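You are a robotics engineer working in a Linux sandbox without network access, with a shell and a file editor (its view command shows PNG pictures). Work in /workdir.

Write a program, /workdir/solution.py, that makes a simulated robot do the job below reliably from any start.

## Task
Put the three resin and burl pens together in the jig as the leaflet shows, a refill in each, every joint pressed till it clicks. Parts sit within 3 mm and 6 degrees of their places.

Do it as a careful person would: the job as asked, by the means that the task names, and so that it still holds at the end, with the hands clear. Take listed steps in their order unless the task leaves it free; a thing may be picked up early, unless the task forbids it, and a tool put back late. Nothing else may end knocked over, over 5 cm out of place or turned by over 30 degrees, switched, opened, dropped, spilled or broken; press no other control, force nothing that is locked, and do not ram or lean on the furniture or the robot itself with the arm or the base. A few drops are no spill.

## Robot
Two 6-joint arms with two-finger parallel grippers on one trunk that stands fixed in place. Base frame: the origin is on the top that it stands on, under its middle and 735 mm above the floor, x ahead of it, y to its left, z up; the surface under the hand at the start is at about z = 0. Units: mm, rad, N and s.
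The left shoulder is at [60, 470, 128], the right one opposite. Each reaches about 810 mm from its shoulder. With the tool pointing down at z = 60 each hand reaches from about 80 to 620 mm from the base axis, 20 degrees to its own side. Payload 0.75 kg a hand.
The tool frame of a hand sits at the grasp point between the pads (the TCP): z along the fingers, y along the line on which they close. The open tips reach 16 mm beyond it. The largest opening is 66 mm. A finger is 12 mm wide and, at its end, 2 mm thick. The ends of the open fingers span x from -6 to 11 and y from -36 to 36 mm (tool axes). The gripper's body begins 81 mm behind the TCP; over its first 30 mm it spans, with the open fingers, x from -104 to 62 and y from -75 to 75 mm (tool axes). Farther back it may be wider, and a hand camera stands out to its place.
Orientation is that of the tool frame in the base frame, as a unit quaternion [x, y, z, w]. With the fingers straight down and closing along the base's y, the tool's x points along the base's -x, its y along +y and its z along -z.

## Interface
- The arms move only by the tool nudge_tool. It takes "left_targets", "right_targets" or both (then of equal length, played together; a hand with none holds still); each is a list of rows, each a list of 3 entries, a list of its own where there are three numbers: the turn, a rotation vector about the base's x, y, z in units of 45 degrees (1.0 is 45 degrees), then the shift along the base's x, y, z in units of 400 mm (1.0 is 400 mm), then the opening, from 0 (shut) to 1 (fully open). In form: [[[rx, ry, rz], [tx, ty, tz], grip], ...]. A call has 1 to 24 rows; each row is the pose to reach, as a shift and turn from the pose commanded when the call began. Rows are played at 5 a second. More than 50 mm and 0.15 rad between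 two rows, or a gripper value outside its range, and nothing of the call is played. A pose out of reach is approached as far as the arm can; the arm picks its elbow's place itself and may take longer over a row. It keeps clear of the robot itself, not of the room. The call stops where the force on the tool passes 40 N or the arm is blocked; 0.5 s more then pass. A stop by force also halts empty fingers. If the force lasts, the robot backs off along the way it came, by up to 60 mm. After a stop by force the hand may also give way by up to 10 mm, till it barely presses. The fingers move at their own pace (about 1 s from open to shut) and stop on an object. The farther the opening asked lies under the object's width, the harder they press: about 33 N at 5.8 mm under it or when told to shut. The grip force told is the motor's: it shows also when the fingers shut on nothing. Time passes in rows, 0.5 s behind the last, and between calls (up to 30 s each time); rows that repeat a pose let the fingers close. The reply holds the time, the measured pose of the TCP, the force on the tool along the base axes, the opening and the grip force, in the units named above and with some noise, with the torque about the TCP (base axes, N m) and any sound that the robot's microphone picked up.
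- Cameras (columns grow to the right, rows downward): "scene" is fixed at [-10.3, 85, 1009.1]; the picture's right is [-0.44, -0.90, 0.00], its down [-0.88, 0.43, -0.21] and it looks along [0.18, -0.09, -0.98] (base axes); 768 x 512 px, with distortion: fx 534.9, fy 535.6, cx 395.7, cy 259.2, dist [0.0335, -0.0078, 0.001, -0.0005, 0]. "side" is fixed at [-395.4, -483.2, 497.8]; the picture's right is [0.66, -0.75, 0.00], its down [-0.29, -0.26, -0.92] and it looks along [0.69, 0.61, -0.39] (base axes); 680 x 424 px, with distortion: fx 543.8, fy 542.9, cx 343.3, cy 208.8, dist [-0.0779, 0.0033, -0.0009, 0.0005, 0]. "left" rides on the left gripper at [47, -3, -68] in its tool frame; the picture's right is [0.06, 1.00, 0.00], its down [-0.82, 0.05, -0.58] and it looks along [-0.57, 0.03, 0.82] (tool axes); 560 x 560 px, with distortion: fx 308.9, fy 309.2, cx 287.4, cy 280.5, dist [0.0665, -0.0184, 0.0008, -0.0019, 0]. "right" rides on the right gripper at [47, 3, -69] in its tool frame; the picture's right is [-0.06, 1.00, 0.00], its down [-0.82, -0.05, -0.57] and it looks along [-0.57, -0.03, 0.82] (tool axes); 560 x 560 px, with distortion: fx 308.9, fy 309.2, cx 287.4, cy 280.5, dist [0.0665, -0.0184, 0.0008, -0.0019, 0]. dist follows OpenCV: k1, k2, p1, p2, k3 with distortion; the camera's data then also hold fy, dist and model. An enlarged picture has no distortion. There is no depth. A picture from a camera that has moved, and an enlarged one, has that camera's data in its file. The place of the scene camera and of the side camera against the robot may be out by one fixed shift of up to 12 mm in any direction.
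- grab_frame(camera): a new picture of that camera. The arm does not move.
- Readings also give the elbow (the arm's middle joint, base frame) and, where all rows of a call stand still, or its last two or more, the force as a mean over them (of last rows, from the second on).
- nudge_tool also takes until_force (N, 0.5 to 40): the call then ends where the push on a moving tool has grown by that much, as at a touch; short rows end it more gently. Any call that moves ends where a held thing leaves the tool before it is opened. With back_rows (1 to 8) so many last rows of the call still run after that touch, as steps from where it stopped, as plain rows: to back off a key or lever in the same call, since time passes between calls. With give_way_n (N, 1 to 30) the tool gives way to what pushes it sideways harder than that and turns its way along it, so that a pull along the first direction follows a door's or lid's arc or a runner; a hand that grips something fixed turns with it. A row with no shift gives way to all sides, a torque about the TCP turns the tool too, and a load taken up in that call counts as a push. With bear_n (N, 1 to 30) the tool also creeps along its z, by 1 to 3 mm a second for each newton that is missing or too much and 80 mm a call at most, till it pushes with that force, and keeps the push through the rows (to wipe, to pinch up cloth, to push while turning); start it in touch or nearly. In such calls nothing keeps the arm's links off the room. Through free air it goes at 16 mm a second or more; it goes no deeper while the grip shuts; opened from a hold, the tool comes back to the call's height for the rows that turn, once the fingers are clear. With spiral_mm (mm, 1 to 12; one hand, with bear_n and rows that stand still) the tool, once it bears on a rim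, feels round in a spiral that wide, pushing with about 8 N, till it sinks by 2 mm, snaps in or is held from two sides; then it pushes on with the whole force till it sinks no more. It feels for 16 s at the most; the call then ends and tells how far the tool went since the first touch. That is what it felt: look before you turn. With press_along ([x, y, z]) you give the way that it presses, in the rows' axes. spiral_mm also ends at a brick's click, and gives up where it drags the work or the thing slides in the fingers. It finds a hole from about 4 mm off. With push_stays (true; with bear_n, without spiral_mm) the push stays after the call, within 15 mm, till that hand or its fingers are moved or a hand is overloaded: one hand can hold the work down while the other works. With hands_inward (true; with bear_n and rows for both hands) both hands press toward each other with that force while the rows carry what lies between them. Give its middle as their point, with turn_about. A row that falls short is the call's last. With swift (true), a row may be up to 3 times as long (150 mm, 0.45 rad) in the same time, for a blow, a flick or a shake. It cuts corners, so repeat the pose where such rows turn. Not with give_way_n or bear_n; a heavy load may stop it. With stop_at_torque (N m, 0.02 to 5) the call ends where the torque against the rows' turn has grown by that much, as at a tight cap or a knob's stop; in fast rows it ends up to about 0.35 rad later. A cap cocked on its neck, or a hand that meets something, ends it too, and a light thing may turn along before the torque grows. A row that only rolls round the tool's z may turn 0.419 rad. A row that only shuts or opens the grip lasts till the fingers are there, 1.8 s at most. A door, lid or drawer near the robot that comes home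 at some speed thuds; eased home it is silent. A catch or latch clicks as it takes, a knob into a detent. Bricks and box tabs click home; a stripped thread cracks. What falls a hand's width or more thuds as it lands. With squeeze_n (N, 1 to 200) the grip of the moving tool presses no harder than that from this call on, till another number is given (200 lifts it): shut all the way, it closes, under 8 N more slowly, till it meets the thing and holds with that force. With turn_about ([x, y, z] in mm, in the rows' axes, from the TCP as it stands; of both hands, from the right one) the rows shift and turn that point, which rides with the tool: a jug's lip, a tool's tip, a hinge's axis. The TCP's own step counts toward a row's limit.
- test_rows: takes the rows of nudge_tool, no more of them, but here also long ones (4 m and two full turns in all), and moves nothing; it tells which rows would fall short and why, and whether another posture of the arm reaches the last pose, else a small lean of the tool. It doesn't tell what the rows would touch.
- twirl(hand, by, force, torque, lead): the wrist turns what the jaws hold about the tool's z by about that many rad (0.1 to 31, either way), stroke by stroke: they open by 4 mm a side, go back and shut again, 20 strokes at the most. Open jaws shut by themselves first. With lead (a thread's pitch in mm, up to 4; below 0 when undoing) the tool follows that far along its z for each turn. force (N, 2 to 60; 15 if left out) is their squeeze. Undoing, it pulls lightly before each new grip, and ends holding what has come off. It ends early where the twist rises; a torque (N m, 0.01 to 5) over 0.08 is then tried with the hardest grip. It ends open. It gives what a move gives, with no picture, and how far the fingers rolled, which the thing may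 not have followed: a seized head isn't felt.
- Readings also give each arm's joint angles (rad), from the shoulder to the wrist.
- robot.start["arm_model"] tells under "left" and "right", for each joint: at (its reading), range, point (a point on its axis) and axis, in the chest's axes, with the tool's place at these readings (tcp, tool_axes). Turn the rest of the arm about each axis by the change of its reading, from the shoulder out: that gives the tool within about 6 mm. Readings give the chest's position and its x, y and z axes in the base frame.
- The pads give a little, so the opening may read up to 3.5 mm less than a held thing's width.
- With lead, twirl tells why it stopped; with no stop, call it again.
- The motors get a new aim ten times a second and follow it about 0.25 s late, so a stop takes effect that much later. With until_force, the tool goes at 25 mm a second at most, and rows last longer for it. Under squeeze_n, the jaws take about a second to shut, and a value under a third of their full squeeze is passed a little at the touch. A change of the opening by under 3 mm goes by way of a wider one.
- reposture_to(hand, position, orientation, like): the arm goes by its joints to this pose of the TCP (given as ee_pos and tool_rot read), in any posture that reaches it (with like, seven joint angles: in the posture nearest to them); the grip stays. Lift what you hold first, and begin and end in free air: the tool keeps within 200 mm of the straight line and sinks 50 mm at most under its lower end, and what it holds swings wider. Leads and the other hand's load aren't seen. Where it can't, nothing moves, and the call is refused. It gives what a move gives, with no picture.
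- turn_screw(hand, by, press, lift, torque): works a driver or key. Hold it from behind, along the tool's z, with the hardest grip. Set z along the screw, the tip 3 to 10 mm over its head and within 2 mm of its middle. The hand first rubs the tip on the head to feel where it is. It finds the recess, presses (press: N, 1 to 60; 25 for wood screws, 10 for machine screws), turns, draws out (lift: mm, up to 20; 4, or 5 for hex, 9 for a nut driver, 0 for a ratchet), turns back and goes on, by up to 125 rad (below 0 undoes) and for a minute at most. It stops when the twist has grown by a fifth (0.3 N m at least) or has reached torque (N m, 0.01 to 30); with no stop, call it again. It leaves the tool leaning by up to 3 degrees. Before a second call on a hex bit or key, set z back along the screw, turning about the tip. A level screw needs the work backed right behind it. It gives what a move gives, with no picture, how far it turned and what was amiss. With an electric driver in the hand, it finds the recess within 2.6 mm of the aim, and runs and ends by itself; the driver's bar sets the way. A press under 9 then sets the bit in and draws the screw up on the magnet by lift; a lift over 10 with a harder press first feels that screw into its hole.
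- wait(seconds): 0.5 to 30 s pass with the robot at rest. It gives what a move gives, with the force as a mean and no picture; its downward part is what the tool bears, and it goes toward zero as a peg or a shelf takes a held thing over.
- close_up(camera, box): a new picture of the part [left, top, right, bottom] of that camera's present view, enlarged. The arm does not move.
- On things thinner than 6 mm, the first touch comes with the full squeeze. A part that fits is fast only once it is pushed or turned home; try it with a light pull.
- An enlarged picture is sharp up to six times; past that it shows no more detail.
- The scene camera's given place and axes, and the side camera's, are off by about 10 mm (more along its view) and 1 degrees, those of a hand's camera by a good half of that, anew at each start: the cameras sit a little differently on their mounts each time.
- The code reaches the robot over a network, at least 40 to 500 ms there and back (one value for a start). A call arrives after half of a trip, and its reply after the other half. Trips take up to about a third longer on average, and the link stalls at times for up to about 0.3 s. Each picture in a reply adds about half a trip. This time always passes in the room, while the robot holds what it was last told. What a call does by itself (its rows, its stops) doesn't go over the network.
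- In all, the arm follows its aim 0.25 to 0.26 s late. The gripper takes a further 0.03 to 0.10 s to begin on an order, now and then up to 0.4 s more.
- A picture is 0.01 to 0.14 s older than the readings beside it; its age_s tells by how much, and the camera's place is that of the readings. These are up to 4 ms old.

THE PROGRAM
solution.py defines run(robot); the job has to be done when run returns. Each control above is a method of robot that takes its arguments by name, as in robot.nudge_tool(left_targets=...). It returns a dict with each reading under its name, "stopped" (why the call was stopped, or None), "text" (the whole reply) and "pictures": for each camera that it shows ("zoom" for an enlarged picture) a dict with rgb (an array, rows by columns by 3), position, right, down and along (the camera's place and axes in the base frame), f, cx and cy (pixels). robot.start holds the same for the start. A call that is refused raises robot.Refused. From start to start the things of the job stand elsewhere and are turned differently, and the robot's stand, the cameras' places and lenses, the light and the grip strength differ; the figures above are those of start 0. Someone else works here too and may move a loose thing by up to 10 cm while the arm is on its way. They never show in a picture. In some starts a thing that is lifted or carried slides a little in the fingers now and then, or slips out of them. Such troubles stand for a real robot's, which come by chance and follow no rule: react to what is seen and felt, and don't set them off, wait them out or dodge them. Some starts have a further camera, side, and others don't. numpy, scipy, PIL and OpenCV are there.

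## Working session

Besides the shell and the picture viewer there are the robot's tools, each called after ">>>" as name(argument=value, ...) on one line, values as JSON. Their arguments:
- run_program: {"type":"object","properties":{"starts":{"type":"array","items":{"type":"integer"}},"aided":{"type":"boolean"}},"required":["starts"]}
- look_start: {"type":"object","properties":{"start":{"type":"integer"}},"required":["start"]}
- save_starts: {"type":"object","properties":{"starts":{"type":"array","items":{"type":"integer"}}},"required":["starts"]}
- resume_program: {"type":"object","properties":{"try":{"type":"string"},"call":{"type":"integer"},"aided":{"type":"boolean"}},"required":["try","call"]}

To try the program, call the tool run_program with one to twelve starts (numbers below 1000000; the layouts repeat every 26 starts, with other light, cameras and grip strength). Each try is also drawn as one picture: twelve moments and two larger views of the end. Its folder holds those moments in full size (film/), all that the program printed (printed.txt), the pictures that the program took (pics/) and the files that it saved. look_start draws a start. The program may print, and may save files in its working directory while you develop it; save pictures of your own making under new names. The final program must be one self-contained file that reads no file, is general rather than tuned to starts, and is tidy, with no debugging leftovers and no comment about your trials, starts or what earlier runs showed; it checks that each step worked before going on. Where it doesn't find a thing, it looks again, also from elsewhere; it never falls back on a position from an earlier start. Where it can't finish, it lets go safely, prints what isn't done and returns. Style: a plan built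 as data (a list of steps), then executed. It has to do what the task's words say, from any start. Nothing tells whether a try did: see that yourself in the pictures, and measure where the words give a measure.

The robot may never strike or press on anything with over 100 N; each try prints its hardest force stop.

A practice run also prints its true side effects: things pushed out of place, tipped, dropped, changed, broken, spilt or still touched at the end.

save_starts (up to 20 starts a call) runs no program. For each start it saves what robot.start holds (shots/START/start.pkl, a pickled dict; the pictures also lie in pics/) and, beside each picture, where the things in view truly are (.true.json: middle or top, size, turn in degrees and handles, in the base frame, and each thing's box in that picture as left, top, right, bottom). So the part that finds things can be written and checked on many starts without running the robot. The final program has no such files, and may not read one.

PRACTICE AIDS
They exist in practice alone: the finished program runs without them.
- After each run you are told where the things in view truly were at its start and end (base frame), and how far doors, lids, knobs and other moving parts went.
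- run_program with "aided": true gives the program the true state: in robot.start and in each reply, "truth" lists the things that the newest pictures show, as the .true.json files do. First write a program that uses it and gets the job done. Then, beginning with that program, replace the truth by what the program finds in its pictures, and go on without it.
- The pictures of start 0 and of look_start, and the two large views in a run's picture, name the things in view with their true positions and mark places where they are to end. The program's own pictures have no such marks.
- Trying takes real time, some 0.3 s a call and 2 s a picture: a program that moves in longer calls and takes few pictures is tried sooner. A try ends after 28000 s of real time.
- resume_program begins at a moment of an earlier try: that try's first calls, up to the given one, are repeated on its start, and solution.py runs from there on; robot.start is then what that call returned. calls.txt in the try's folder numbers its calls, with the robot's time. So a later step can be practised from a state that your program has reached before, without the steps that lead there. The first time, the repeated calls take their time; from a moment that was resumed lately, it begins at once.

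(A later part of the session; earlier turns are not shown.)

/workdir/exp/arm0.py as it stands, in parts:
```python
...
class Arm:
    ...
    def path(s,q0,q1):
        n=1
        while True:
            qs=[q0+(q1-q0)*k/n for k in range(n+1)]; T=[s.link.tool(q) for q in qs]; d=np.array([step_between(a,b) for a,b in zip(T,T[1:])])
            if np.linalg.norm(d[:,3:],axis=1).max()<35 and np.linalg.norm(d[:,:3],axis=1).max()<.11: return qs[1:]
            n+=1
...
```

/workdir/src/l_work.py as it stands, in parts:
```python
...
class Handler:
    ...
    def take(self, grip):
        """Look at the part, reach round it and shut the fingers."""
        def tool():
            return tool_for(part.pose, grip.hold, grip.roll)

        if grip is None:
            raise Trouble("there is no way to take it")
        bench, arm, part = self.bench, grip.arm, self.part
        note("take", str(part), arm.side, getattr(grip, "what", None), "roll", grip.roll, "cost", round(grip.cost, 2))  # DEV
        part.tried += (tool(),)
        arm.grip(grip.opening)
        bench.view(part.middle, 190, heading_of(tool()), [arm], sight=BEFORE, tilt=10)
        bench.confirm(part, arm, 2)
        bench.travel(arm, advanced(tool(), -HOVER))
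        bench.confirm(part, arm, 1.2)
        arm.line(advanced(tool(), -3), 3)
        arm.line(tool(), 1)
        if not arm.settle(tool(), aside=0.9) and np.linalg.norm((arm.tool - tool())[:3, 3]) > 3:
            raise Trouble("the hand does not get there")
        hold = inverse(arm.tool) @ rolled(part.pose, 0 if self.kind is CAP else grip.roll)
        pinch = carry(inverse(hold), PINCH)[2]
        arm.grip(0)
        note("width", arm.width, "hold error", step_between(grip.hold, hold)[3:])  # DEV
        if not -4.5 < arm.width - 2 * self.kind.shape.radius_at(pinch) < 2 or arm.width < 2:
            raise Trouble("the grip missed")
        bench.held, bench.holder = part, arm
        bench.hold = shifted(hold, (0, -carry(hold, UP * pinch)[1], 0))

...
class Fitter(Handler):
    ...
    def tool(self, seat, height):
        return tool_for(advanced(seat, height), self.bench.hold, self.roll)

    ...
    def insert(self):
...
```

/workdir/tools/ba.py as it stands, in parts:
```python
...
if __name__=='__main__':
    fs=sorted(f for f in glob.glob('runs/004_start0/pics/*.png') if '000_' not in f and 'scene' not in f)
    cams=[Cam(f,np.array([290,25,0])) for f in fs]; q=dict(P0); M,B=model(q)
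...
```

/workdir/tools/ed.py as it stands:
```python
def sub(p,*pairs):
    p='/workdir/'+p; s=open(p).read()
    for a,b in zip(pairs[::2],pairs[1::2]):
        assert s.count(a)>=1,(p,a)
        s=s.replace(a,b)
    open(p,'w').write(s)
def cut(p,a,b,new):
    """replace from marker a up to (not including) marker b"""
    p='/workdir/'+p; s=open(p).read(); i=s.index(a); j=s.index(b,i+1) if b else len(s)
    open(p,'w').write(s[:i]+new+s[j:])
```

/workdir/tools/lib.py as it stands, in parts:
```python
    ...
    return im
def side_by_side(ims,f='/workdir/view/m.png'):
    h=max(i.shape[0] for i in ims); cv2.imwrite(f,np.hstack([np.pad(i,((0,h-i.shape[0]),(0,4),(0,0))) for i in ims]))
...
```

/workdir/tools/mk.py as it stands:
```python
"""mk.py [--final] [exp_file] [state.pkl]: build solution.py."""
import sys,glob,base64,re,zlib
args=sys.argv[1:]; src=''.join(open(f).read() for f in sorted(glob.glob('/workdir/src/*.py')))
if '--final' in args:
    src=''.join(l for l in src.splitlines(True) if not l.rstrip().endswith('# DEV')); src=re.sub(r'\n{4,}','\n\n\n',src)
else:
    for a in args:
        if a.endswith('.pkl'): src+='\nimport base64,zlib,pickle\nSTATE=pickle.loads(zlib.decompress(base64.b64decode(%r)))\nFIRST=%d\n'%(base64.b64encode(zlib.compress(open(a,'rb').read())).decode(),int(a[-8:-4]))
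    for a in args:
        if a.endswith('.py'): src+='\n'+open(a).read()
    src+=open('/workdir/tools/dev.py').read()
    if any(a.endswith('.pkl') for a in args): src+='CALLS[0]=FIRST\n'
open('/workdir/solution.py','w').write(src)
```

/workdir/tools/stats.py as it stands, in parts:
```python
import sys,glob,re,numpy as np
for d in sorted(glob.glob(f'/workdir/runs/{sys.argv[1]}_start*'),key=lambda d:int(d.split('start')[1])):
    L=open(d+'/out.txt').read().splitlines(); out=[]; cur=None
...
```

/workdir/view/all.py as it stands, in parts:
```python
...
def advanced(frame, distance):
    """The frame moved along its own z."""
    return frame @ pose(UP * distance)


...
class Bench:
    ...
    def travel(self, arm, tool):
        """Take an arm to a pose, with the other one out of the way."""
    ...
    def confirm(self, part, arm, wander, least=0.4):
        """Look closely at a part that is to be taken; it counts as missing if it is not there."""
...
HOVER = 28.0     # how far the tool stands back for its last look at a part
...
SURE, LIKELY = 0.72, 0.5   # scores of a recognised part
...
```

```bash
cd /workdir && python3 - <<'E'
import sys; sys.path.insert(0,'tools')
from ed import *
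sub('src/l_work.py','''        bench.confirm(part, arm, 2)
        bench.travel(arm, advanced(tool(), -HOVER))
        bench.confirm(part, arm, 1.2)
''','''        least = LIKELY if self.kind.resin else 0.4
        bench.confirm(part, arm, 2, least)
        bench.travel(arm, advanced(tool(), -HOVER))
        bench.confirm(part, arm, 1.2, least)
''')
E
cat > tools/ends.py <<'E'
"""ends.py RUN: montage of the last check pictures (wide view of the purple pen) of each try"""
import sys,glob,os,json,cv2,numpy as np
ims=[]
for d in sorted(glob.glob(f'/workdir/runs/{sys.argv[1]}_start*'),key=lambda d:int(d.split('start')[1])):
    fs=sorted(glob.glob(d+'/pics/*.png'),key=lambda f:int(os.path.basename(f).split('_')[0]))
    wide=[f for f in fs if 'zoom' not in f][-1]; zs=[f for f in fs if 'zoom' in f][-1]
    a=cv2.resize(cv2.imread(wide),(400,400),interpolation=cv2.INTER_AREA); cv2.putText(a,d.split('_')[-1],(3,16),0,.6,(0,255,255),2)
    z=cv2.resize(cv2.imread(zs),(150,150),interpolation=cv2.INTER_AREA); a[250:,250:]=z
    ims.append(a)
while len(ims)%4: ims.append(ims[0]*0)
cv2.imwrite('/workdir/view/m.png',np.vstack([np.hstack(ims[i:i+4]) for i in range(0,len(ims),4)]))
E
python3 tools/ends.py 053
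```

```text
(no output)
```

View /workdir/view/m.png

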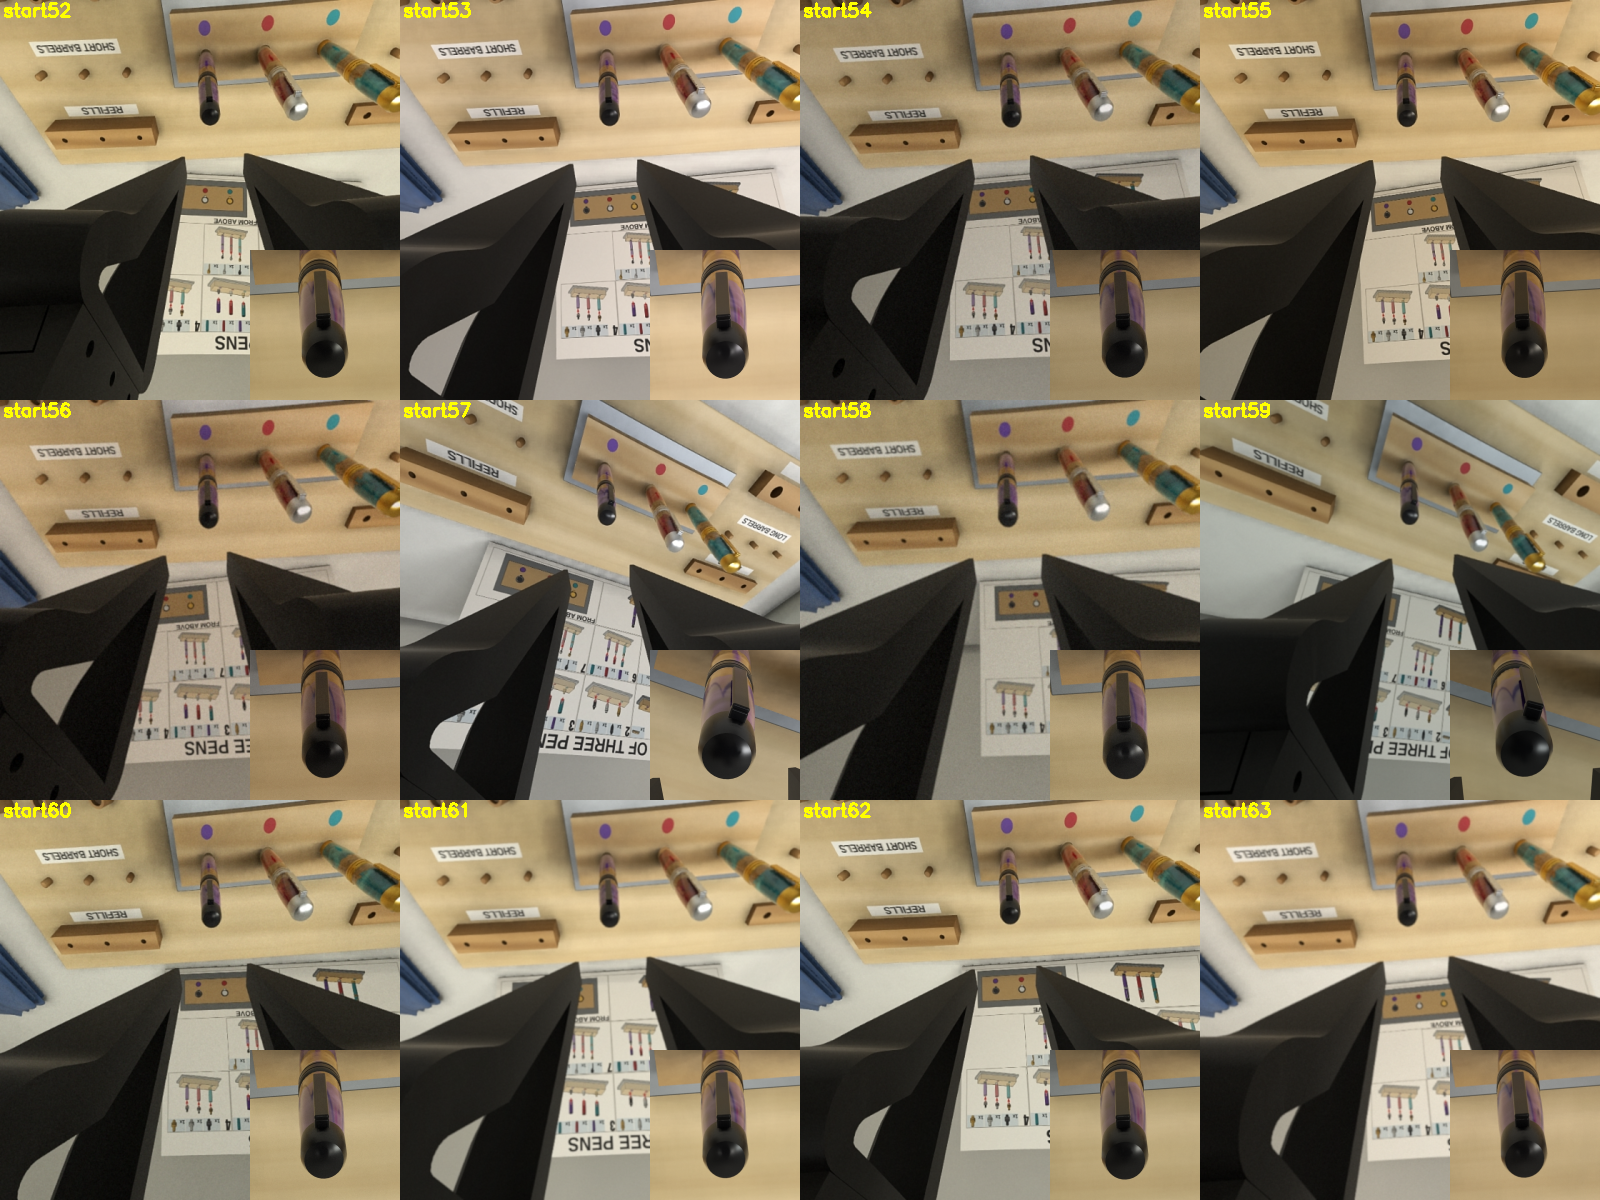

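View /workdir/runs/053_start57/film.png

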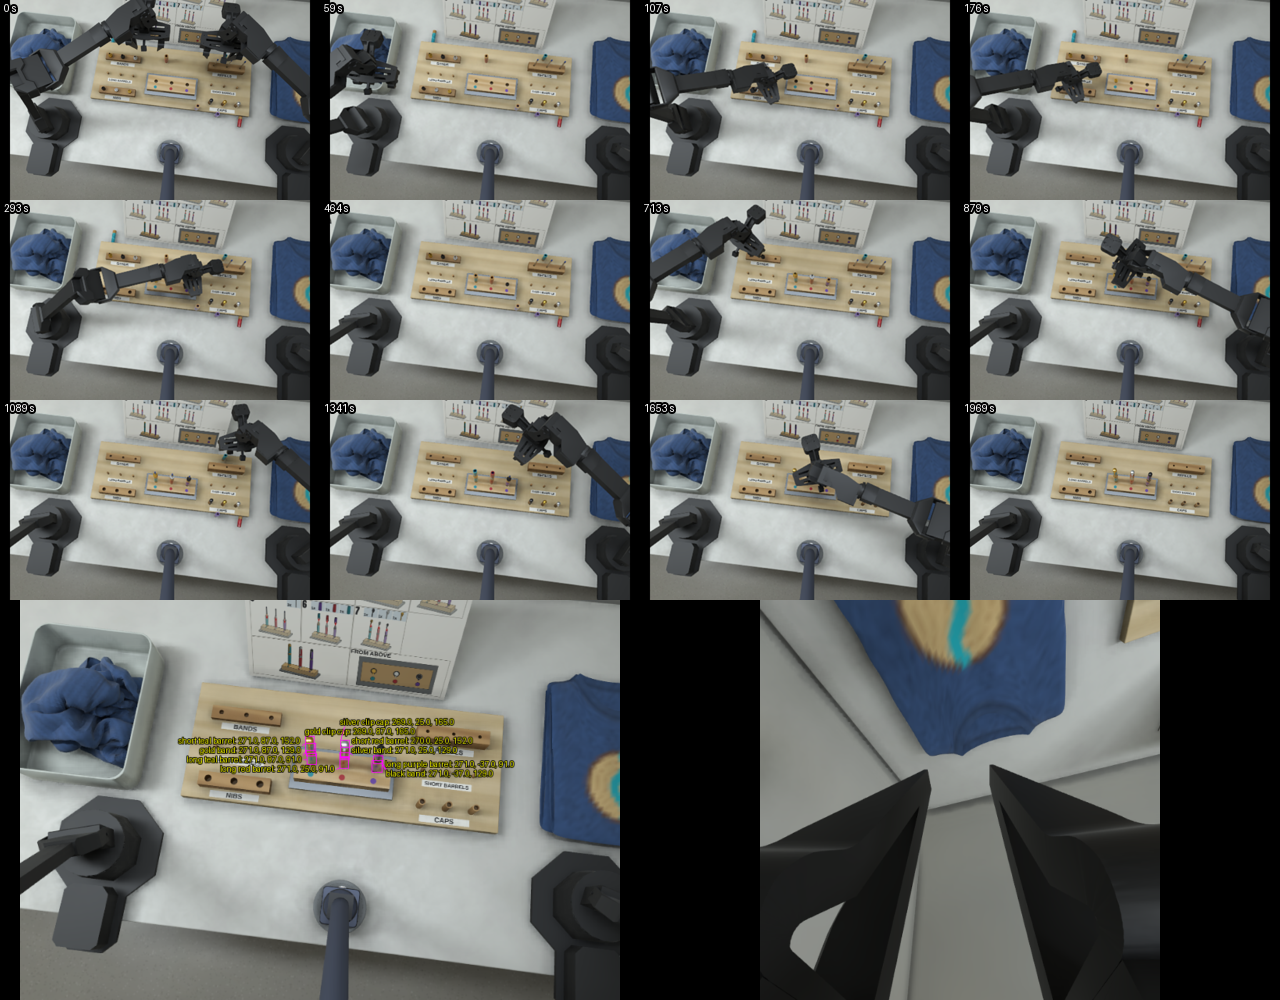

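```bash
cd /workdir && python3 tools/mk.py && python3 -c "import solution"
```

```text
(no output)
```

>>> run_program(starts=[64,65,66,67,68,69,70,71,72,73,74,76])

```text
start 64: the program ran to its end; ended at 1767 s after 1003 calls; force stops 0; side effects: none; picture: runs/054_start64/film.png
truly, at the start (base frame, mm): gold nib middle [217.0, 185.0, 41.0], turned -90.0 degrees; ink refill middle [363.0, -136.0, 71.0], turned -90.0 degrees; silver nib middle [217.0, 237.0, 41.0], turned -90.0 degrees; ink refill middle [364.0, -188.0, 71.0], turned -90.0 degrees; black nib middle [217.0, 289.0, 41.0], turned -90.0 degrees; ink refill middle [364.0, -239.0, 71.0], turned -90.0 degrees; long teal barrel middle [136.0, 29.0, 29.0], turned 85.0 degrees; gold band middle [363.0, 289.0, 38.0], turned -90.0 degrees; short teal barrel middle [403.0, -223.0, 39.0], turned -66.0 degrees; gold clip cap middle [215.0, -187.0, 46.0], turned -90.0 degrees; long red barrel middle [151.0, 241.0, 7.0], turned -93.0 degrees; silver band middle [363.0, 185.0, 38.0], turned -90.0 degrees; short red barrel middle [130.0, -174.0, 21.0], turned 33.0 degrees; silver clip cap middle [215.0, -239.0, 46.0], turned -90.0 degrees; long purple barrel middle [311.0, 374.0, 29.0], turned -160.0 degrees; black band middle [363.0, 237.0, 38.0], turned -90.0 degrees
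truly, at the end (base frame, mm): gold nib middle [271.0, 87.0, 49.0], turned -88.0 degrees; silver nib middle [271.0, 25.0, 49.0], turned -92.0 degrees; ink refill middle [271.0, 25.0, 111.0], turned -66.0 degrees; black nib middle [271.0, -37.0, 49.0], turned -111.0 degrees; ink refill middle [271.0, -38.0, 111.0], turned -78.0 degrees; long teal barrel middle [271.0, 87.0, 91.0], turned 101.0 degrees; gold band middle [271.0, 87.0, 129.0], turned -129.0 degrees; short teal barrel middle [271.0, 87.0, 152.0], turned 3.0 degrees; gold clip cap middle [269.0, 87.0, 165.0], turned -89.0 degrees; long red barrel middle [271.0, 25.0, 91.0], turned -8.0 degrees; silver band middle [271.0, 25.0, 129.0], turned -106.0 degrees; short red barrel middle [271.0, 24.0, 152.0], turned 28.0 degrees; silver clip cap middle [269.0, 24.0, 164.0], turned -90.0 degrees; long purple barrel middle [271.0, -37.0, 91.0], turned 125.0 degrees; black band middle [271.0, -37.0, 129.0], turned -141.0 degrees; short purple barrel middle [271.0, -38.0, 152.0], turned -179.0 degrees
All three pens are done.

start 65: the program ran to its end; ended at 1623 s after 922 calls; force stops 0; side effects: none; picture: runs/054_start65/film.png
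truly, at the start (base frame, mm): gold nib middle [217.0, 185.0, 41.0], turned -90.0 degrees; ink refill middle [362.0, -136.0, 71.0], turned -90.0 degrees; silver nib middle [217.0, 237.0, 41.0], turned -90.0 degrees; ink refill middle [364.0, -188.0, 71.0], turned -90.0 degrees; black nib middle [217.0, 289.0, 41.0], turned -90.0 degrees; ink refill middle [364.0, -239.0, 71.0], turned -90.0 degrees; long teal barrel middle [151.0, 143.0, 7.0], turned -90.0 degrees; gold band middle [363.0, 289.0, 38.0], turned -90.0 degrees; short teal barrel middle [463.0, -229.0, 21.0], turned 147.0 degrees; gold clip cap middle [215.0, -187.0, 46.0], turned -90.0 degrees; long red barrel middle [390.0, 376.0, 29.0], turned -25.0 degrees; silver band middle [363.0, 185.0, 38.0], turned -90.0 degrees; short red barrel middle [254.0, -176.0, 39.0], turned -44.0 degrees; silver clip cap middle [215.0, -239.0, 46.0], turned -90.0 degrees; long purple barrel middle [185.0, -68.0, 47.0], turned -68.0 degrees; black band middle [363.0, 237.0, 38.0], turned -90.0 degrees
truly, at the end (base frame, mm): gold nib middle [271.0, 87.0, 49.0], turned -95.0 degrees; ink refill middle [271.0, 87.0, 111.0], turned -88.0 degrees; silver nib middle [271.0, 25.0, 49.0], turned -91.0 degrees; ink refill middle [271.0, 24.0, 111.0], turned -87.0 degrees; black nib middle [271.0, -37.0, 49.0], turned -111.0 degrees; ink refill middle [271.0, -37.0, 111.0], turned -66.0 degrees; long teal barrel middle [271.0, 87.0, 91.0], turned 63.0 degrees; gold band middle [271.0, 87.0, 129.0], turned -133.0 degrees; short teal barrel middle [271.0, 87.0, 152.0], turned -162.0 degrees; gold clip cap middle [269.0, 87.0, 165.0], turned -90.0 degrees; long red barrel middle [271.0, 24.0, 91.0], turned -94.0 degrees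; silver band middle [271.0, 24.0, 129.0], turned -106.0 degrees; short red barrel middle [271.0, 24.0, 152.0], turned -20.0 degrees; silver clip cap middle [269.0, 24.0, 165.0], turned -90.0 degrees; long purple barrel middle [271.0, -37.0, 91.0], turned -79.0 degrees; black band middle [271.0, -37.0, 129.0], turned -136.0 degrees
TROUBLE teal long barrel it is not where it was
All three pens are done.

start 66: the program ran to its end; ended at 1547 s after 837 calls; force stops 0; side effects: none; picture: runs/054_start66/film.png
truly, at the start (base frame, mm): gold nib middle [217.0, 35.0, 41.0], turned -90.0 degrees; ink refill middle [363.0, -286.0, 71.0], turned -90.0 degrees; silver nib middle [217.0, 87.0, 41.0], turned -90.0 degrees; ink refill middle [364.0, -338.0, 71.0], turned -90.0 degrees; black nib middle [217.0, 139.0, 41.0], turned -90.0 degrees; ink refill middle [364.0, -389.0, 71.0], turned -90.0 degrees; long teal barrel middle [304.0, 140.0, 47.0], turned 11.0 degrees; gold band middle [363.0, 139.0, 38.0], turned -90.0 degrees; short teal barrel middle [205.0, -457.0, 21.0], turned -41.0 degrees; gold clip cap middle [215.0, -337.0, 46.0], turned -90.0 degrees; long red barrel middle [163.0, -130.0, 29.0], turned 166.0 degrees; silver band middle [363.0, 35.0, 38.0], turned -90.0 degrees; short red barrel middle [407.0, -346.0, 39.0], turned -106.0 degrees; silver clip cap middle [215.0, -389.0, 46.0], turned -90.0 degrees; long purple barrel middle [363.0, -43.0, 47.0], turned 134.0 degrees; black band middle [363.0, 87.0, 38.0], turned -90.0 degrees
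truly, at the end (base frame, mm): gold nib middle [271.0, -63.0, 49.0], turned -101.0 degrees; ink refill middle [271.0, -64.0, 111.0], turned -56.0 degrees; silver nib middle [271.0, -125.0, 49.0], turned -98.0 degrees; ink refill middle [271.0, -125.0, 111.0], turned -52.0 degrees; black nib middle [271.0, -187.0, 49.0], turned -124.0 degrees; ink refill middle [270.0, -187.0, 111.0], turned -55.0 degrees; long teal barrel middle [271.0, -64.0, 91.0], turned -10.0 degrees; gold band middle [271.0, -64.0, 129.0], turned -112.0 degrees; short teal barrel middle [271.0, -64.0, 152.0], turned -18.0 degrees; gold clip cap middle [269.0, -64.0, 164.0], turned -90.0 degrees; long red barrel middle [271.0, -125.0, 91.0], turned 156.0 degrees; silver band middle [271.0, -125.0, 129.0], turned -95.0 degrees; short red barrel middle [271.0, -125.0, 152.0], turned -57.0 degrees; silver clip cap middle [269.0, -125.0, 165.0], turned -90.0 degrees; long purple barrel middle [270.0, -187.0, 91.0], turned 119.0 degrees; black band middle [270.0, -187.0, 129.0], turned -108.0 degrees
All three pens are done.

start 67: the program ran to its end; ended at 1538 s after 816 calls; force stops 0; side effects: none; picture: runs/054_start67/film.png
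truly, at the start (base frame, mm): gold nib middle [217.0, 185.0, 41.0], turned -90.0 degrees; ink refill middle [362.0, -136.0, 71.0], turned -90.0 degrees; silver nib middle [217.0, 237.0, 41.0], turned -90.0 degrees; ink refill middle [364.0, -188.0, 71.0], turned -90.0 degrees; black nib middle [217.0, 289.0, 41.0], turned -90.0 degrees; ink refill middle [364.0, -239.0, 71.0], turned -90.0 degrees; long teal barrel middle [165.0, 55.0, 29.0], turned 163.0 degrees; gold band middle [363.0, 289.0, 38.0], turned -90.0 degrees; short teal barrel middle [427.0, 30.0, 39.0], turned -57.0 degrees; gold clip cap middle [215.0, -187.0, 46.0], turned -90.0 degrees; long red barrel middle [429.0, 86.0, 47.0], turned -152.0 degrees; silver band middle [363.0, 185.0, 38.0], turned -90.0 degrees; short red barrel middle [121.0, -165.0, 21.0], turned -138.0 degrees; silver clip cap middle [215.0, -239.0, 46.0], turned -90.0 degrees; long purple barrel middle [185.0, 17.0, 47.0], turned -53.0 degrees; black band middle [363.0, 237.0, 38.0], turned -90.0 degrees
truly, at the end (base frame, mm): gold nib middle [271.0, 88.0, 49.0], turned -94.0 degrees; ink refill middle [271.0, 87.0, 111.0], turned -38.0 degrees; silver nib middle [271.0, 26.0, 49.0], turned -87.0 degrees; ink refill middle [272.0, 26.0, 111.0], turned -61.0 degrees; black nib middle [271.0, -36.0, 49.0], turned -117.0 degrees; long teal barrel middle [271.0, 88.0, 91.0], turned -179.0 degrees; gold band middle [271.0, 87.0, 129.0], turned -131.0 degrees; short teal barrel middle [271.0, 87.0, 152.0], turned -76.0 degrees; gold clip cap middle [269.0, 87.0, 164.0], turned -90.0 degrees; long red barrel middle [271.0, 26.0, 91.0], turned -165.0 degrees; silver band middle [271.0, 26.0, 129.0], turned -100.0 degrees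; short red barrel middle [271.0, 26.0, 152.0], turned -138.0 degrees; silver clip cap middle [270.0, 26.0, 165.0], turned -87.0 degrees; long purple barrel middle [271.0, -37.0, 91.0], turned -68.0 degrees; black band middle [270.0, -37.0, 129.0], turned -138.0 degrees; short purple barrel middle [270.0, -36.0, 152.0], turned 63.0 degrees
All three pens are done.

start 68: the program ran to its end; ended at 1788 s after 942 calls; force stops 0; side effects: none; picture: runs/054_start68/film.png
truly, at the start (base frame, mm): gold nib middle [217.0, 185.0, 41.0], turned -90.0 degrees; ink refill middle [363.0, -136.0, 71.0], turned -90.0 degrees; silver nib middle [217.0, 237.0, 41.0], turned -90.0 degrees; ink refill middle [364.0, -188.0, 71.0], turned -90.0 degrees; black nib middle [217.0, 289.0, 41.0], turned -90.0 degrees; ink refill middle [364.0, -239.0, 71.0], turned -90.0 degrees; long teal barrel middle [402.0, 165.0, 47.0], turned 113.0 degrees; gold band middle [363.0, 289.0, 38.0], turned -90.0 degrees; short teal barrel middle [200.0, 49.0, 39.0], turned -1.0 degrees; gold clip cap middle [215.0, -187.0, 46.0], turned -90.0 degrees; long red barrel middle [150.0, 18.0, 7.0], turned -101.0 degrees; silver band middle [363.0, 185.0, 38.0], turned -90.0 degrees; short red barrel middle [149.0, -272.0, 21.0], turned 94.0 degrees; silver clip cap middle [215.0, -239.0, 46.0], turned -90.0 degrees; long purple barrel middle [185.0, 272.0, 47.0], turned -154.0 degrees; black band middle [363.0, 237.0, 38.0], turned -90.0 degrees
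truly, at the end (base frame, mm): gold nib middle [271.0, 87.0, 49.0], turned -84.0 degrees; ink refill middle [271.0, 87.0, 111.0], turned -85.0 degrees; silver nib middle [271.0, 25.0, 49.0], turned -91.0 degrees; ink refill middle [271.0, 25.0, 111.0], turned -63.0 degrees; black nib middle [271.0, -37.0, 49.0], turned -160.0 degrees; ink refill middle [270.0, -36.0, 111.0], turned -66.0 degrees; long teal barrel middle [271.0, 87.0, 91.0], turned 103.0 degrees; gold band middle [271.0, 87.0, 129.0], turned -121.0 degrees; short teal barrel middle [271.0, 87.0, 152.0], turned 98.0 degrees; gold clip cap middle [269.0, 87.0, 164.0], turned -87.0 degrees; long red barrel middle [271.0, 25.0, 91.0], turned 37.0 degrees; silver band middle [271.0, 25.0, 129.0], turned -132.0 degrees; short red barrel middle [271.0, 25.0, 152.0], turned 95.0 degrees; silver clip cap middle [269.0, 25.0, 164.0], turned -86.0 degrees; long purple barrel middle [271.0, -37.0, 91.0], turned -176.0 degrees; black band middle [270.0, -37.0, 129.0], turned -136.0 degrees
All three pens are done.

start 69: the program ran to its end; ended at 1488 s after 866 calls; force stops 0; side effects: none; picture: runs/054_start69/film.png
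truly, at the start (base frame, mm): gold nib middle [217.0, 185.0, 41.0], turned -90.0 degrees; ink refill middle [363.0, -136.0, 71.0], turned -90.0 degrees; silver nib middle [217.0, 237.0, 41.0], turned -90.0 degrees; ink refill middle [364.0, -187.0, 71.0], turned -90.0 degrees; black nib middle [217.0, 289.0, 41.0], turned -90.0 degrees; ink refill middle [364.0, -239.0, 71.0], turned -90.0 degrees; long teal barrel middle [171.0, 335.0, 29.0], turned -64.0 degrees; gold band middle [363.0, 289.0, 38.0], turned -90.0 degrees; short teal barrel middle [213.0, -329.0, 21.0], turned 176.0 degrees; gold clip cap middle [215.0, -187.0, 46.0], turned -90.0 degrees; long red barrel middle [421.0, 92.0, 47.0], turned 27.0 degrees; silver band middle [363.0, 185.0, 38.0], turned -90.0 degrees; short red barrel middle [147.0, 146.0, 21.0], turned 37.0 degrees; silver clip cap middle [215.0, -239.0, 46.0], turned -90.0 degrees; long purple barrel middle [371.0, 77.0, 47.0], turned 114.0 degrees; black band middle [363.0, 237.0, 38.0], turned -90.0 degrees
truly, at the end (base frame, mm): gold nib middle [271.0, 87.0, 49.0], turned -95.0 degrees; ink refill middle [270.0, 87.0, 111.0], turned -48.0 degrees; silver nib middle [271.0, 25.0, 49.0], turned -96.0 degrees; ink refill middle [270.0, 25.0, 111.0], turned -62.0 degrees; black nib middle [271.0, -37.0, 49.0], turned -119.0 degrees; ink refill middle [270.0, -38.0, 111.0], turned -58.0 degrees; long teal barrel middle [271.0, 87.0, 91.0], turned -69.0 degrees; gold band middle [270.0, 87.0, 129.0], turned -131.0 degrees; short teal barrel middle [270.0, 87.0, 152.0], turned -72.0 degrees; gold clip cap middle [269.0, 87.0, 164.0], turned -87.0 degrees; long red barrel middle [271.0, 25.0, 91.0], turned -2.0 degrees;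 silver band middle [271.0, 25.0, 129.0], turned -112.0 degrees; short red barrel middle [270.0, 25.0, 152.0], turned 45.0 degrees; silver clip cap middle [269.0, 25.0, 165.0], turned -86.0 degrees; long purple barrel middle [271.0, -38.0, 91.0], turned 98.0 degrees; black band middle [270.0, -38.0, 129.0], turned -112.0 degrees
All three pens are done.

start 70: the program ran to its end; ended at 1298 s after 802 calls; force stops 0; side effects: none; picture: runs/054_start70/film.png
truly, at the start (base frame, mm): gold nib middle [217.0, -65.0, 41.0], turned -90.0 degrees; ink refill middle [362.0, -386.0, 71.0], turned -90.0 degrees; silver nib middle [217.0, -13.0, 41.0], turned -90.0 degrees; ink refill middle [364.0, -438.0, 71.0], turned -90.0 degrees; black nib middle [217.0, 39.0, 41.0], turned -90.0 degrees; ink refill middle [364.0, -489.0, 71.0], turned -90.0 degrees; long teal barrel middle [148.0, -130.0, 7.0], turned -90.0 degrees; gold band middle [363.0, 39.0, 38.0], turned -90.0 degrees; short teal barrel middle [355.0, -199.0, 39.0], turned 75.0 degrees; gold clip cap middle [215.0, -437.0, 46.0], turned -90.0 degrees; long red barrel middle [401.0, -148.0, 47.0], turned 86.0 degrees; silver band middle [363.0, -65.0, 38.0], turned -90.0 degrees; short red barrel middle [377.0, -251.0, 39.0], turned 109.0 degrees; silver clip cap middle [215.0, -489.0, 46.0], turned -90.0 degrees; long purple barrel middle [360.0, -356.0, 47.0], turned -88.0 degrees; black band middle [363.0, -13.0, 38.0], turned -90.0 degrees
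truly, at the end (base frame, mm): gold nib middle [271.0, -163.0, 49.0], turned -91.0 degrees; ink refill middle [271.0, -164.0, 111.0], turned -43.0 degrees; silver nib middle [271.0, -225.0, 49.0], turned -118.0 degrees; black nib middle [271.0, -288.0, 49.0], turned -121.0 degrees; ink refill middle [271.0, -287.0, 111.0], turned -54.0 degrees; long teal barrel middle [271.0, -163.0, 91.0], turned 156.0 degrees; gold band middle [270.0, -163.0, 129.0], turned -96.0 degrees; short teal barrel middle [270.0, -163.0, 152.0], turned 106.0 degrees; gold clip cap middle [269.0, -163.0, 164.0], turned -90.0 degrees; long red barrel middle [271.0, -226.0, 91.0], turned 89.0 degrees; silver band middle [271.0, -226.0, 129.0], turned -86.0 degrees; short red barrel middle [271.0, -226.0, 152.0], turned 127.0 degrees; silver clip cap middle [269.0, -226.0, 164.0], turned -90.0 degrees; long purple barrel middle [270.0, -288.0, 91.0], turned 49.0 degrees; black band middle [270.0, -288.0, 129.0], turned -115.0 degrees; short purple barrel middle [270.0, -288.0, 152.0], turned 55.0 degrees
All three pens are done.

start 71: the program ran to its end; ended at 1614 s after 833 calls; force stops 0; side effects: none; picture: runs/054_start71/film.png
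truly, at the start (base frame, mm): gold nib middle [217.0, 35.0, 41.0], turned -90.0 degrees; ink refill middle [363.0, -286.0, 71.0], turned -90.0 degrees; silver nib middle [217.0, 87.0, 41.0], turned -90.0 degrees; ink refill middle [364.0, -337.0, 71.0], turned -90.0 degrees; black nib middle [217.0, 139.0, 41.0], turned -90.0 degrees; ink refill middle [364.0, -389.0, 71.0], turned -90.0 degrees; long teal barrel middle [403.0, 83.0, 47.0], turned 63.0 degrees; gold band middle [363.0, 139.0, 38.0], turned -90.0 degrees; short teal barrel middle [366.0, -431.0, 39.0], turned 134.0 degrees; gold clip cap middle [215.0, -337.0, 46.0], turned -90.0 degrees; long red barrel middle [353.0, -23.0, 47.0], turned 89.0 degrees; silver band middle [363.0, 35.0, 38.0], turned -90.0 degrees; short red barrel middle [168.0, -242.0, 21.0], turned 0.0 degrees; silver clip cap middle [215.0, -389.0, 46.0], turned -90.0 degrees; long purple barrel middle [423.0, -95.0, 47.0], turned 104.0 degrees; black band middle [363.0, 87.0, 38.0], turned -90.0 degrees
truly, at the end (base frame, mm): gold nib middle [271.0, -63.0, 49.0], turned -103.0 degrees; ink refill middle [271.0, -63.0, 111.0], turned -67.0 degrees; silver nib middle [271.0, -125.0, 49.0], turned -108.0 degrees; ink refill middle [271.0, -125.0, 111.0], turned -59.0 degrees; black nib middle [271.0, -187.0, 49.0], turned -157.0 degrees; ink refill middle [270.0, -187.0, 111.0], turned -55.0 degrees; long teal barrel middle [271.0, -63.0, 91.0], turned 39.0 degrees; gold band middle [271.0, -63.0, 129.0], turned -114.0 degrees; short teal barrel middle [271.0, -63.0, 152.0], turned 104.0 degrees; gold clip cap middle [269.0, -63.0, 164.0], turned -90.0 degrees; long red barrel middle [271.0, -125.0, 91.0], turned 83.0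 degrees; silver band middle [271.0, -125.0, 129.0], turned -95.0 degrees; short red barrel middle [270.0, -125.0, 152.0], turned 60.0 degrees; silver clip cap middle [269.0, -125.0, 164.0], turned -90.0 degrees; long purple barrel middle [271.0, -187.0, 91.0], turned 115.0 degrees; black band middle [271.0, -187.0, 129.0], turned -106.0 degrees
TROUBLE black nib it sits badly in the fingers
TROUBLE black nib it sits badly in the fingers
TROUBLE black nib it sits badly in the fingers
All three pens are done.

start 72: the program ran to its end; ended at 1402 s after 740 calls; force stops 0; side effects: none; picture: runs/054_start72/film.png
truly, at the start (base frame, mm): gold nib middle [217.0, -115.0, 41.0], turned -90.0 degrees; ink refill middle [363.0, -436.0, 71.0], turned -90.0 degrees; silver nib middle [217.0, -63.0, 41.0], turned -90.0 degrees; ink refill middle [364.0, -488.0, 71.0], turned -90.0 degrees; black nib middle [217.0, -11.0, 41.0], turned -90.0 degrees; ink refill middle [365.0, -539.0, 71.0], turned -90.0 degrees; long teal barrel middle [161.0, -160.0, 29.0], turned 64.0 degrees; gold band middle [363.0, -11.0, 38.0], turned -90.0 degrees; short teal barrel middle [190.0, -259.0, 39.0], turned -179.0 degrees; gold clip cap middle [215.0, -487.0, 46.0], turned -90.0 degrees; long red barrel middle [229.0, 29.0, 47.0], turned -131.0 degrees; silver band middle [363.0, -115.0, 38.0], turned -90.0 degrees; short red barrel middle [416.0, -152.0, 39.0], turned 177.0 degrees; silver clip cap middle [215.0, -539.0, 46.0], turned -90.0 degrees; long purple barrel middle [170.0, -77.0, 29.0], turned 66.0 degrees; black band middle [363.0, -63.0, 38.0], turned -90.0 degrees
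truly, at the end (base frame, mm): gold nib middle [271.0, -213.0, 49.0], turned -101.0 degrees; ink refill middle [271.0, -213.0, 111.0], turned -40.0 degrees; silver nib middle [271.0, -275.0, 49.0], turned -124.0 degrees; ink refill middle [271.0, -275.0, 111.0], turned -41.0 degrees; black nib middle [271.0, -337.0, 49.0], turned -135.0 degrees; ink refill middle [270.0, -338.0, 111.0], turned -46.0 degrees; long teal barrel middle [271.0, -213.0, 91.0], turned 36.0 degrees; gold band middle [271.0, -213.0, 129.0], turned -105.0 degrees; short teal barrel middle [271.0, -213.0, 152.0], turned 68.0 degrees; gold clip cap middle [269.0, -213.0, 164.0], turned -90.0 degrees; long red barrel middle [271.0, -275.0, 91.0], turned -166.0 degrees; silver band middle [271.0, -275.0, 129.0], turned -96.0 degrees; short red barrel middle [271.0, -275.0, 152.0], turned 171.0 degrees; silver clip cap middle [269.0, -275.0, 165.0], turned -92.0 degrees; long purple barrel middle [271.0, -337.0, 91.0], turned -3.0 degrees; black band middle [270.0, -338.0, 129.0], turned -128.0 degrees
All three pens are done.

start 73: the program ran to its end; ended at 1512 s after 844 calls; force stops 0; side effects: none; picture: runs/054_start73/film.png
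truly, at the start (base frame, mm): gold nib middle [217.0, 35.0, 41.0], turned -90.0 degrees; ink refill middle [363.0, -286.0, 71.0], turned -90.0 degrees; silver nib middle [217.0, 87.0, 41.0], turned -90.0 degrees; ink refill middle [364.0, -338.0, 71.0], turned -90.0 degrees; black nib middle [217.0, 139.0, 41.0], turned -90.0 degrees; ink refill middle [364.0, -389.0, 71.0], turned -90.0 degrees; long teal barrel middle [252.0, 123.0, 47.0], turned -95.0 degrees; gold band middle [363.0, 139.0, 38.0], turned -90.0 degrees; short teal barrel middle [404.0, -103.0, 39.0], turned -48.0 degrees; gold clip cap middle [215.0, -337.0, 46.0], turned -90.0 degrees; long red barrel middle [265.0, 185.0, 47.0], turned 76.0 degrees; silver band middle [363.0, 35.0, 38.0], turned -90.0 degrees; short red barrel middle [127.0, -259.0, 21.0], turned -94.0 degrees; silver clip cap middle [215.0, -389.0, 46.0], turned -90.0 degrees; long purple barrel middle [250.0, 44.0, 47.0], turned -29.0 degrees; black band middle [363.0, 87.0, 38.0], turned -90.0 degrees
truly, at the end (base frame, mm): gold nib middle [271.0, -63.0, 49.0], turned -57.0 degrees; ink refill middle [271.0, -64.0, 111.0], turned -47.0 degrees; silver nib middle [271.0, -125.0, 49.0], turned -100.0 degrees; ink refill middle [271.0, -125.0, 111.0], turned -50.0 degrees; black nib middle [271.0, -187.0, 49.0], turned -100.0 degrees; ink refill middle [270.0, -187.0, 111.0], turned -50.0 degrees; long teal barrel middle [271.0, -63.0, 91.0], turned -102.0 degrees; gold band middle [271.0, -63.0, 129.0], turned -116.0 degrees; short teal barrel middle [270.0, -64.0, 152.0], turned -34.0 degrees; gold clip cap middle [269.0, -64.0, 164.0], turned -90.0 degrees; long red barrel middle [271.0, -125.0, 91.0], turned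 41.0 degrees; silver band middle [271.0, -125.0, 129.0], turned -92.0 degrees; short red barrel middle [271.0, -125.0, 152.0], turned -105.0 degrees; silver clip cap middle [269.0, -125.0, 164.0], turned -90.0 degrees; long purple barrel middle [270.0, -187.0, 91.0], turned -61.0 degrees; black band middle [270.0, -186.0, 129.0], turned -106.0 degrees
TROUBLE red long barrel it is not where it was
All three pens are done.

start 74: the program ran to its end; ended at 1326 s after 816 calls; force stops 0; side effects: none; picture: runs/054_start74/film.png
truly, at the start (base frame, mm): gold nib middle [217.0, -65.0, 41.0], turned -90.0 degrees; ink refill middle [363.0, -386.0, 71.0], turned -90.0 degrees; silver nib middle [217.0, -13.0, 41.0], turned -90.0 degrees; ink refill middle [364.0, -437.0, 71.0], turned -90.0 degrees; black nib middle [217.0, 39.0, 41.0], turned -90.0 degrees; ink refill middle [364.0, -489.0, 71.0], turned -90.0 degrees; long teal barrel middle [282.0, 69.0, 47.0], turned -90.0 degrees; gold band middle [363.0, 39.0, 38.0], turned -90.0 degrees; short teal barrel middle [421.0, -296.0, 39.0], turned 178.0 degrees; gold clip cap middle [215.0, -437.0, 46.0], turned -90.0 degrees; long red barrel middle [396.0, -258.0, 47.0], turned 53.0 degrees; silver band middle [363.0, -65.0, 38.0], turned -90.0 degrees; short red barrel middle [359.0, -321.0, 39.0], turned 9.0 degrees; silver clip cap middle [215.0, -489.0, 46.0], turned -90.0 degrees; long purple barrel middle [150.0, -268.0, 7.0], turned -93.0 degrees; black band middle [363.0, -13.0, 38.0], turned -90.0 degrees
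truly, at the end (base frame, mm): gold nib middle [271.0, -163.0, 49.0], turned -117.0 degrees; ink refill middle [270.0, -163.0, 111.0], turned -57.0 degrees; silver nib middle [271.0, -225.0, 49.0], turned -115.0 degrees; ink refill middle [271.0, -226.0, 111.0], turned -41.0 degrees; black nib middle [271.0, -287.0, 49.0], turned -122.0 degrees; ink refill middle [271.0, -288.0, 111.0], turned -45.0 degrees; long teal barrel middle [271.0, -163.0, 91.0], turned -106.0 degrees; gold band middle [271.0, -163.0, 129.0], turned -107.0 degrees; short teal barrel middle [271.0, -163.0, 152.0], turned -177.0 degrees; gold clip cap middle [269.0, -163.0, 164.0], turned -90.0 degrees; long red barrel middle [271.0, -226.0, 91.0], turned 74.0 degrees; silver band middle [271.0, -226.0, 129.0], turned -107.0 degrees; short red barrel middle [271.0, -226.0, 152.0], turned 28.0 degrees; silver clip cap middle [269.0, -226.0, 164.0], turned -90.0 degrees; long purple barrel middle [271.0, -288.0, 91.0], turned 135.0 degrees; black band middle [271.0, -288.0, 129.0], turned -114.0 degrees
TROUBLE black clip cap the right arm was stopped (stopped in row 8 (right hand): the held thing left the tool; the commanded pose is now the measured one)
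All three pens are done.

start 76: the program ran to its end; ended at 813 s after 1426 calls; force stops 0; side effects: none; picture: runs/054_start76/film.png
truly, at the start (base frame, mm): gold nib middle [217.0, -115.0, 41.0], turned -90.0 degrees; ink refill middle [363.0, -436.0, 71.0], turned -90.0 degrees; silver nib middle [217.0, -63.0, 41.0], turned -90.0 degrees; ink refill middle [364.0, -488.0, 71.0], turned -90.0 degrees; black nib middle [217.0, -11.0, 41.0], turned -90.0 degrees; ink refill middle [365.0, -539.0, 71.0], turned -90.0 degrees; long teal barrel middle [150.0, -316.0, 7.0], turned -92.0 degrees; gold band middle [363.0, -11.0, 38.0], turned -90.0 degrees; short teal barrel middle [280.0, -407.0, 39.0], turned 109.0 degrees; gold clip cap middle [215.0, -487.0, 46.0], turned -90.0 degrees; long red barrel middle [140.0, -66.0, 29.0], turned -10.0 degrees; silver band middle [363.0, -115.0, 38.0], turned -90.0 degrees; short red barrel middle [418.0, -314.0, 39.0], turned -64.0 degrees; silver clip cap middle [215.0, -539.0, 46.0], turned -90.0 degrees; long purple barrel middle [142.0, 10.0, 29.0], turned 85.0 degrees; black band middle [363.0, -63.0, 38.0], turned -90.0 degrees
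truly, at the end (base frame, mm): gold nib middle [271.0, -213.0, 49.0], turned -100.0 degrees; ink refill middle [363.0, -436.0, 71.0], turned -90.0 degrees; silver nib middle [271.0, -274.0, 49.0], turned -110.0 degrees; ink refill middle [365.0, -488.0, 71.0], turned -90.0 degrees; black nib middle [272.0, -337.0, 49.0], turned -135.0 degrees; ink refill middle [365.0, -539.0, 71.0], turned -90.0 degrees; long teal barrel middle [150.0, -316.0, 7.0], turned -92.0 degrees; gold band middle [363.0, -11.0, 38.0], turned -90.0 degrees; short teal barrel middle [280.0, -407.0, 39.0], turned 109.0 degrees; gold clip cap middle [215.0, -487.0, 46.0], turned -90.0 degrees; long red barrel middle [140.0, -66.0, 29.0], turned -10.0 degrees; silver band middle [363.0, -115.0, 38.0], turned -90.0 degrees; short red barrel middle [418.0, -314.0, 39.0], turned -64.0 degrees; silver clip cap middle [215.0, -539.0, 46.0], turned -90.0 degrees; long purple barrel middle [142.0, 10.0, 29.0], turned 85.0 degrees; black band middle [363.0, -63.0, 38.0], turned -90.0 degrees
Refused: it found no way there; nothing moved
TROUBLE purple long barrel it found no way there; nothing moved
Traceback (most recent call last):
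Refused: it found no way there; nothing moved
Traceback (most recent call last):
Refused: it found no way there; nothing moved
TROUBLE purple long barrel it found no way there; nothing moved
Traceback (most recent call last):
Refused: it found no way there; nothing moved
Traceback (most recent call last):
Refused: it found no way there; nothing moved
Not done: the teal pen, from its long barrel on (it found no way there; nothing moved); the red pen, from its long barrel on (it found no way there; nothing moved); the purple pen, from its long barrel on (it found no way there; nothing moved).
```

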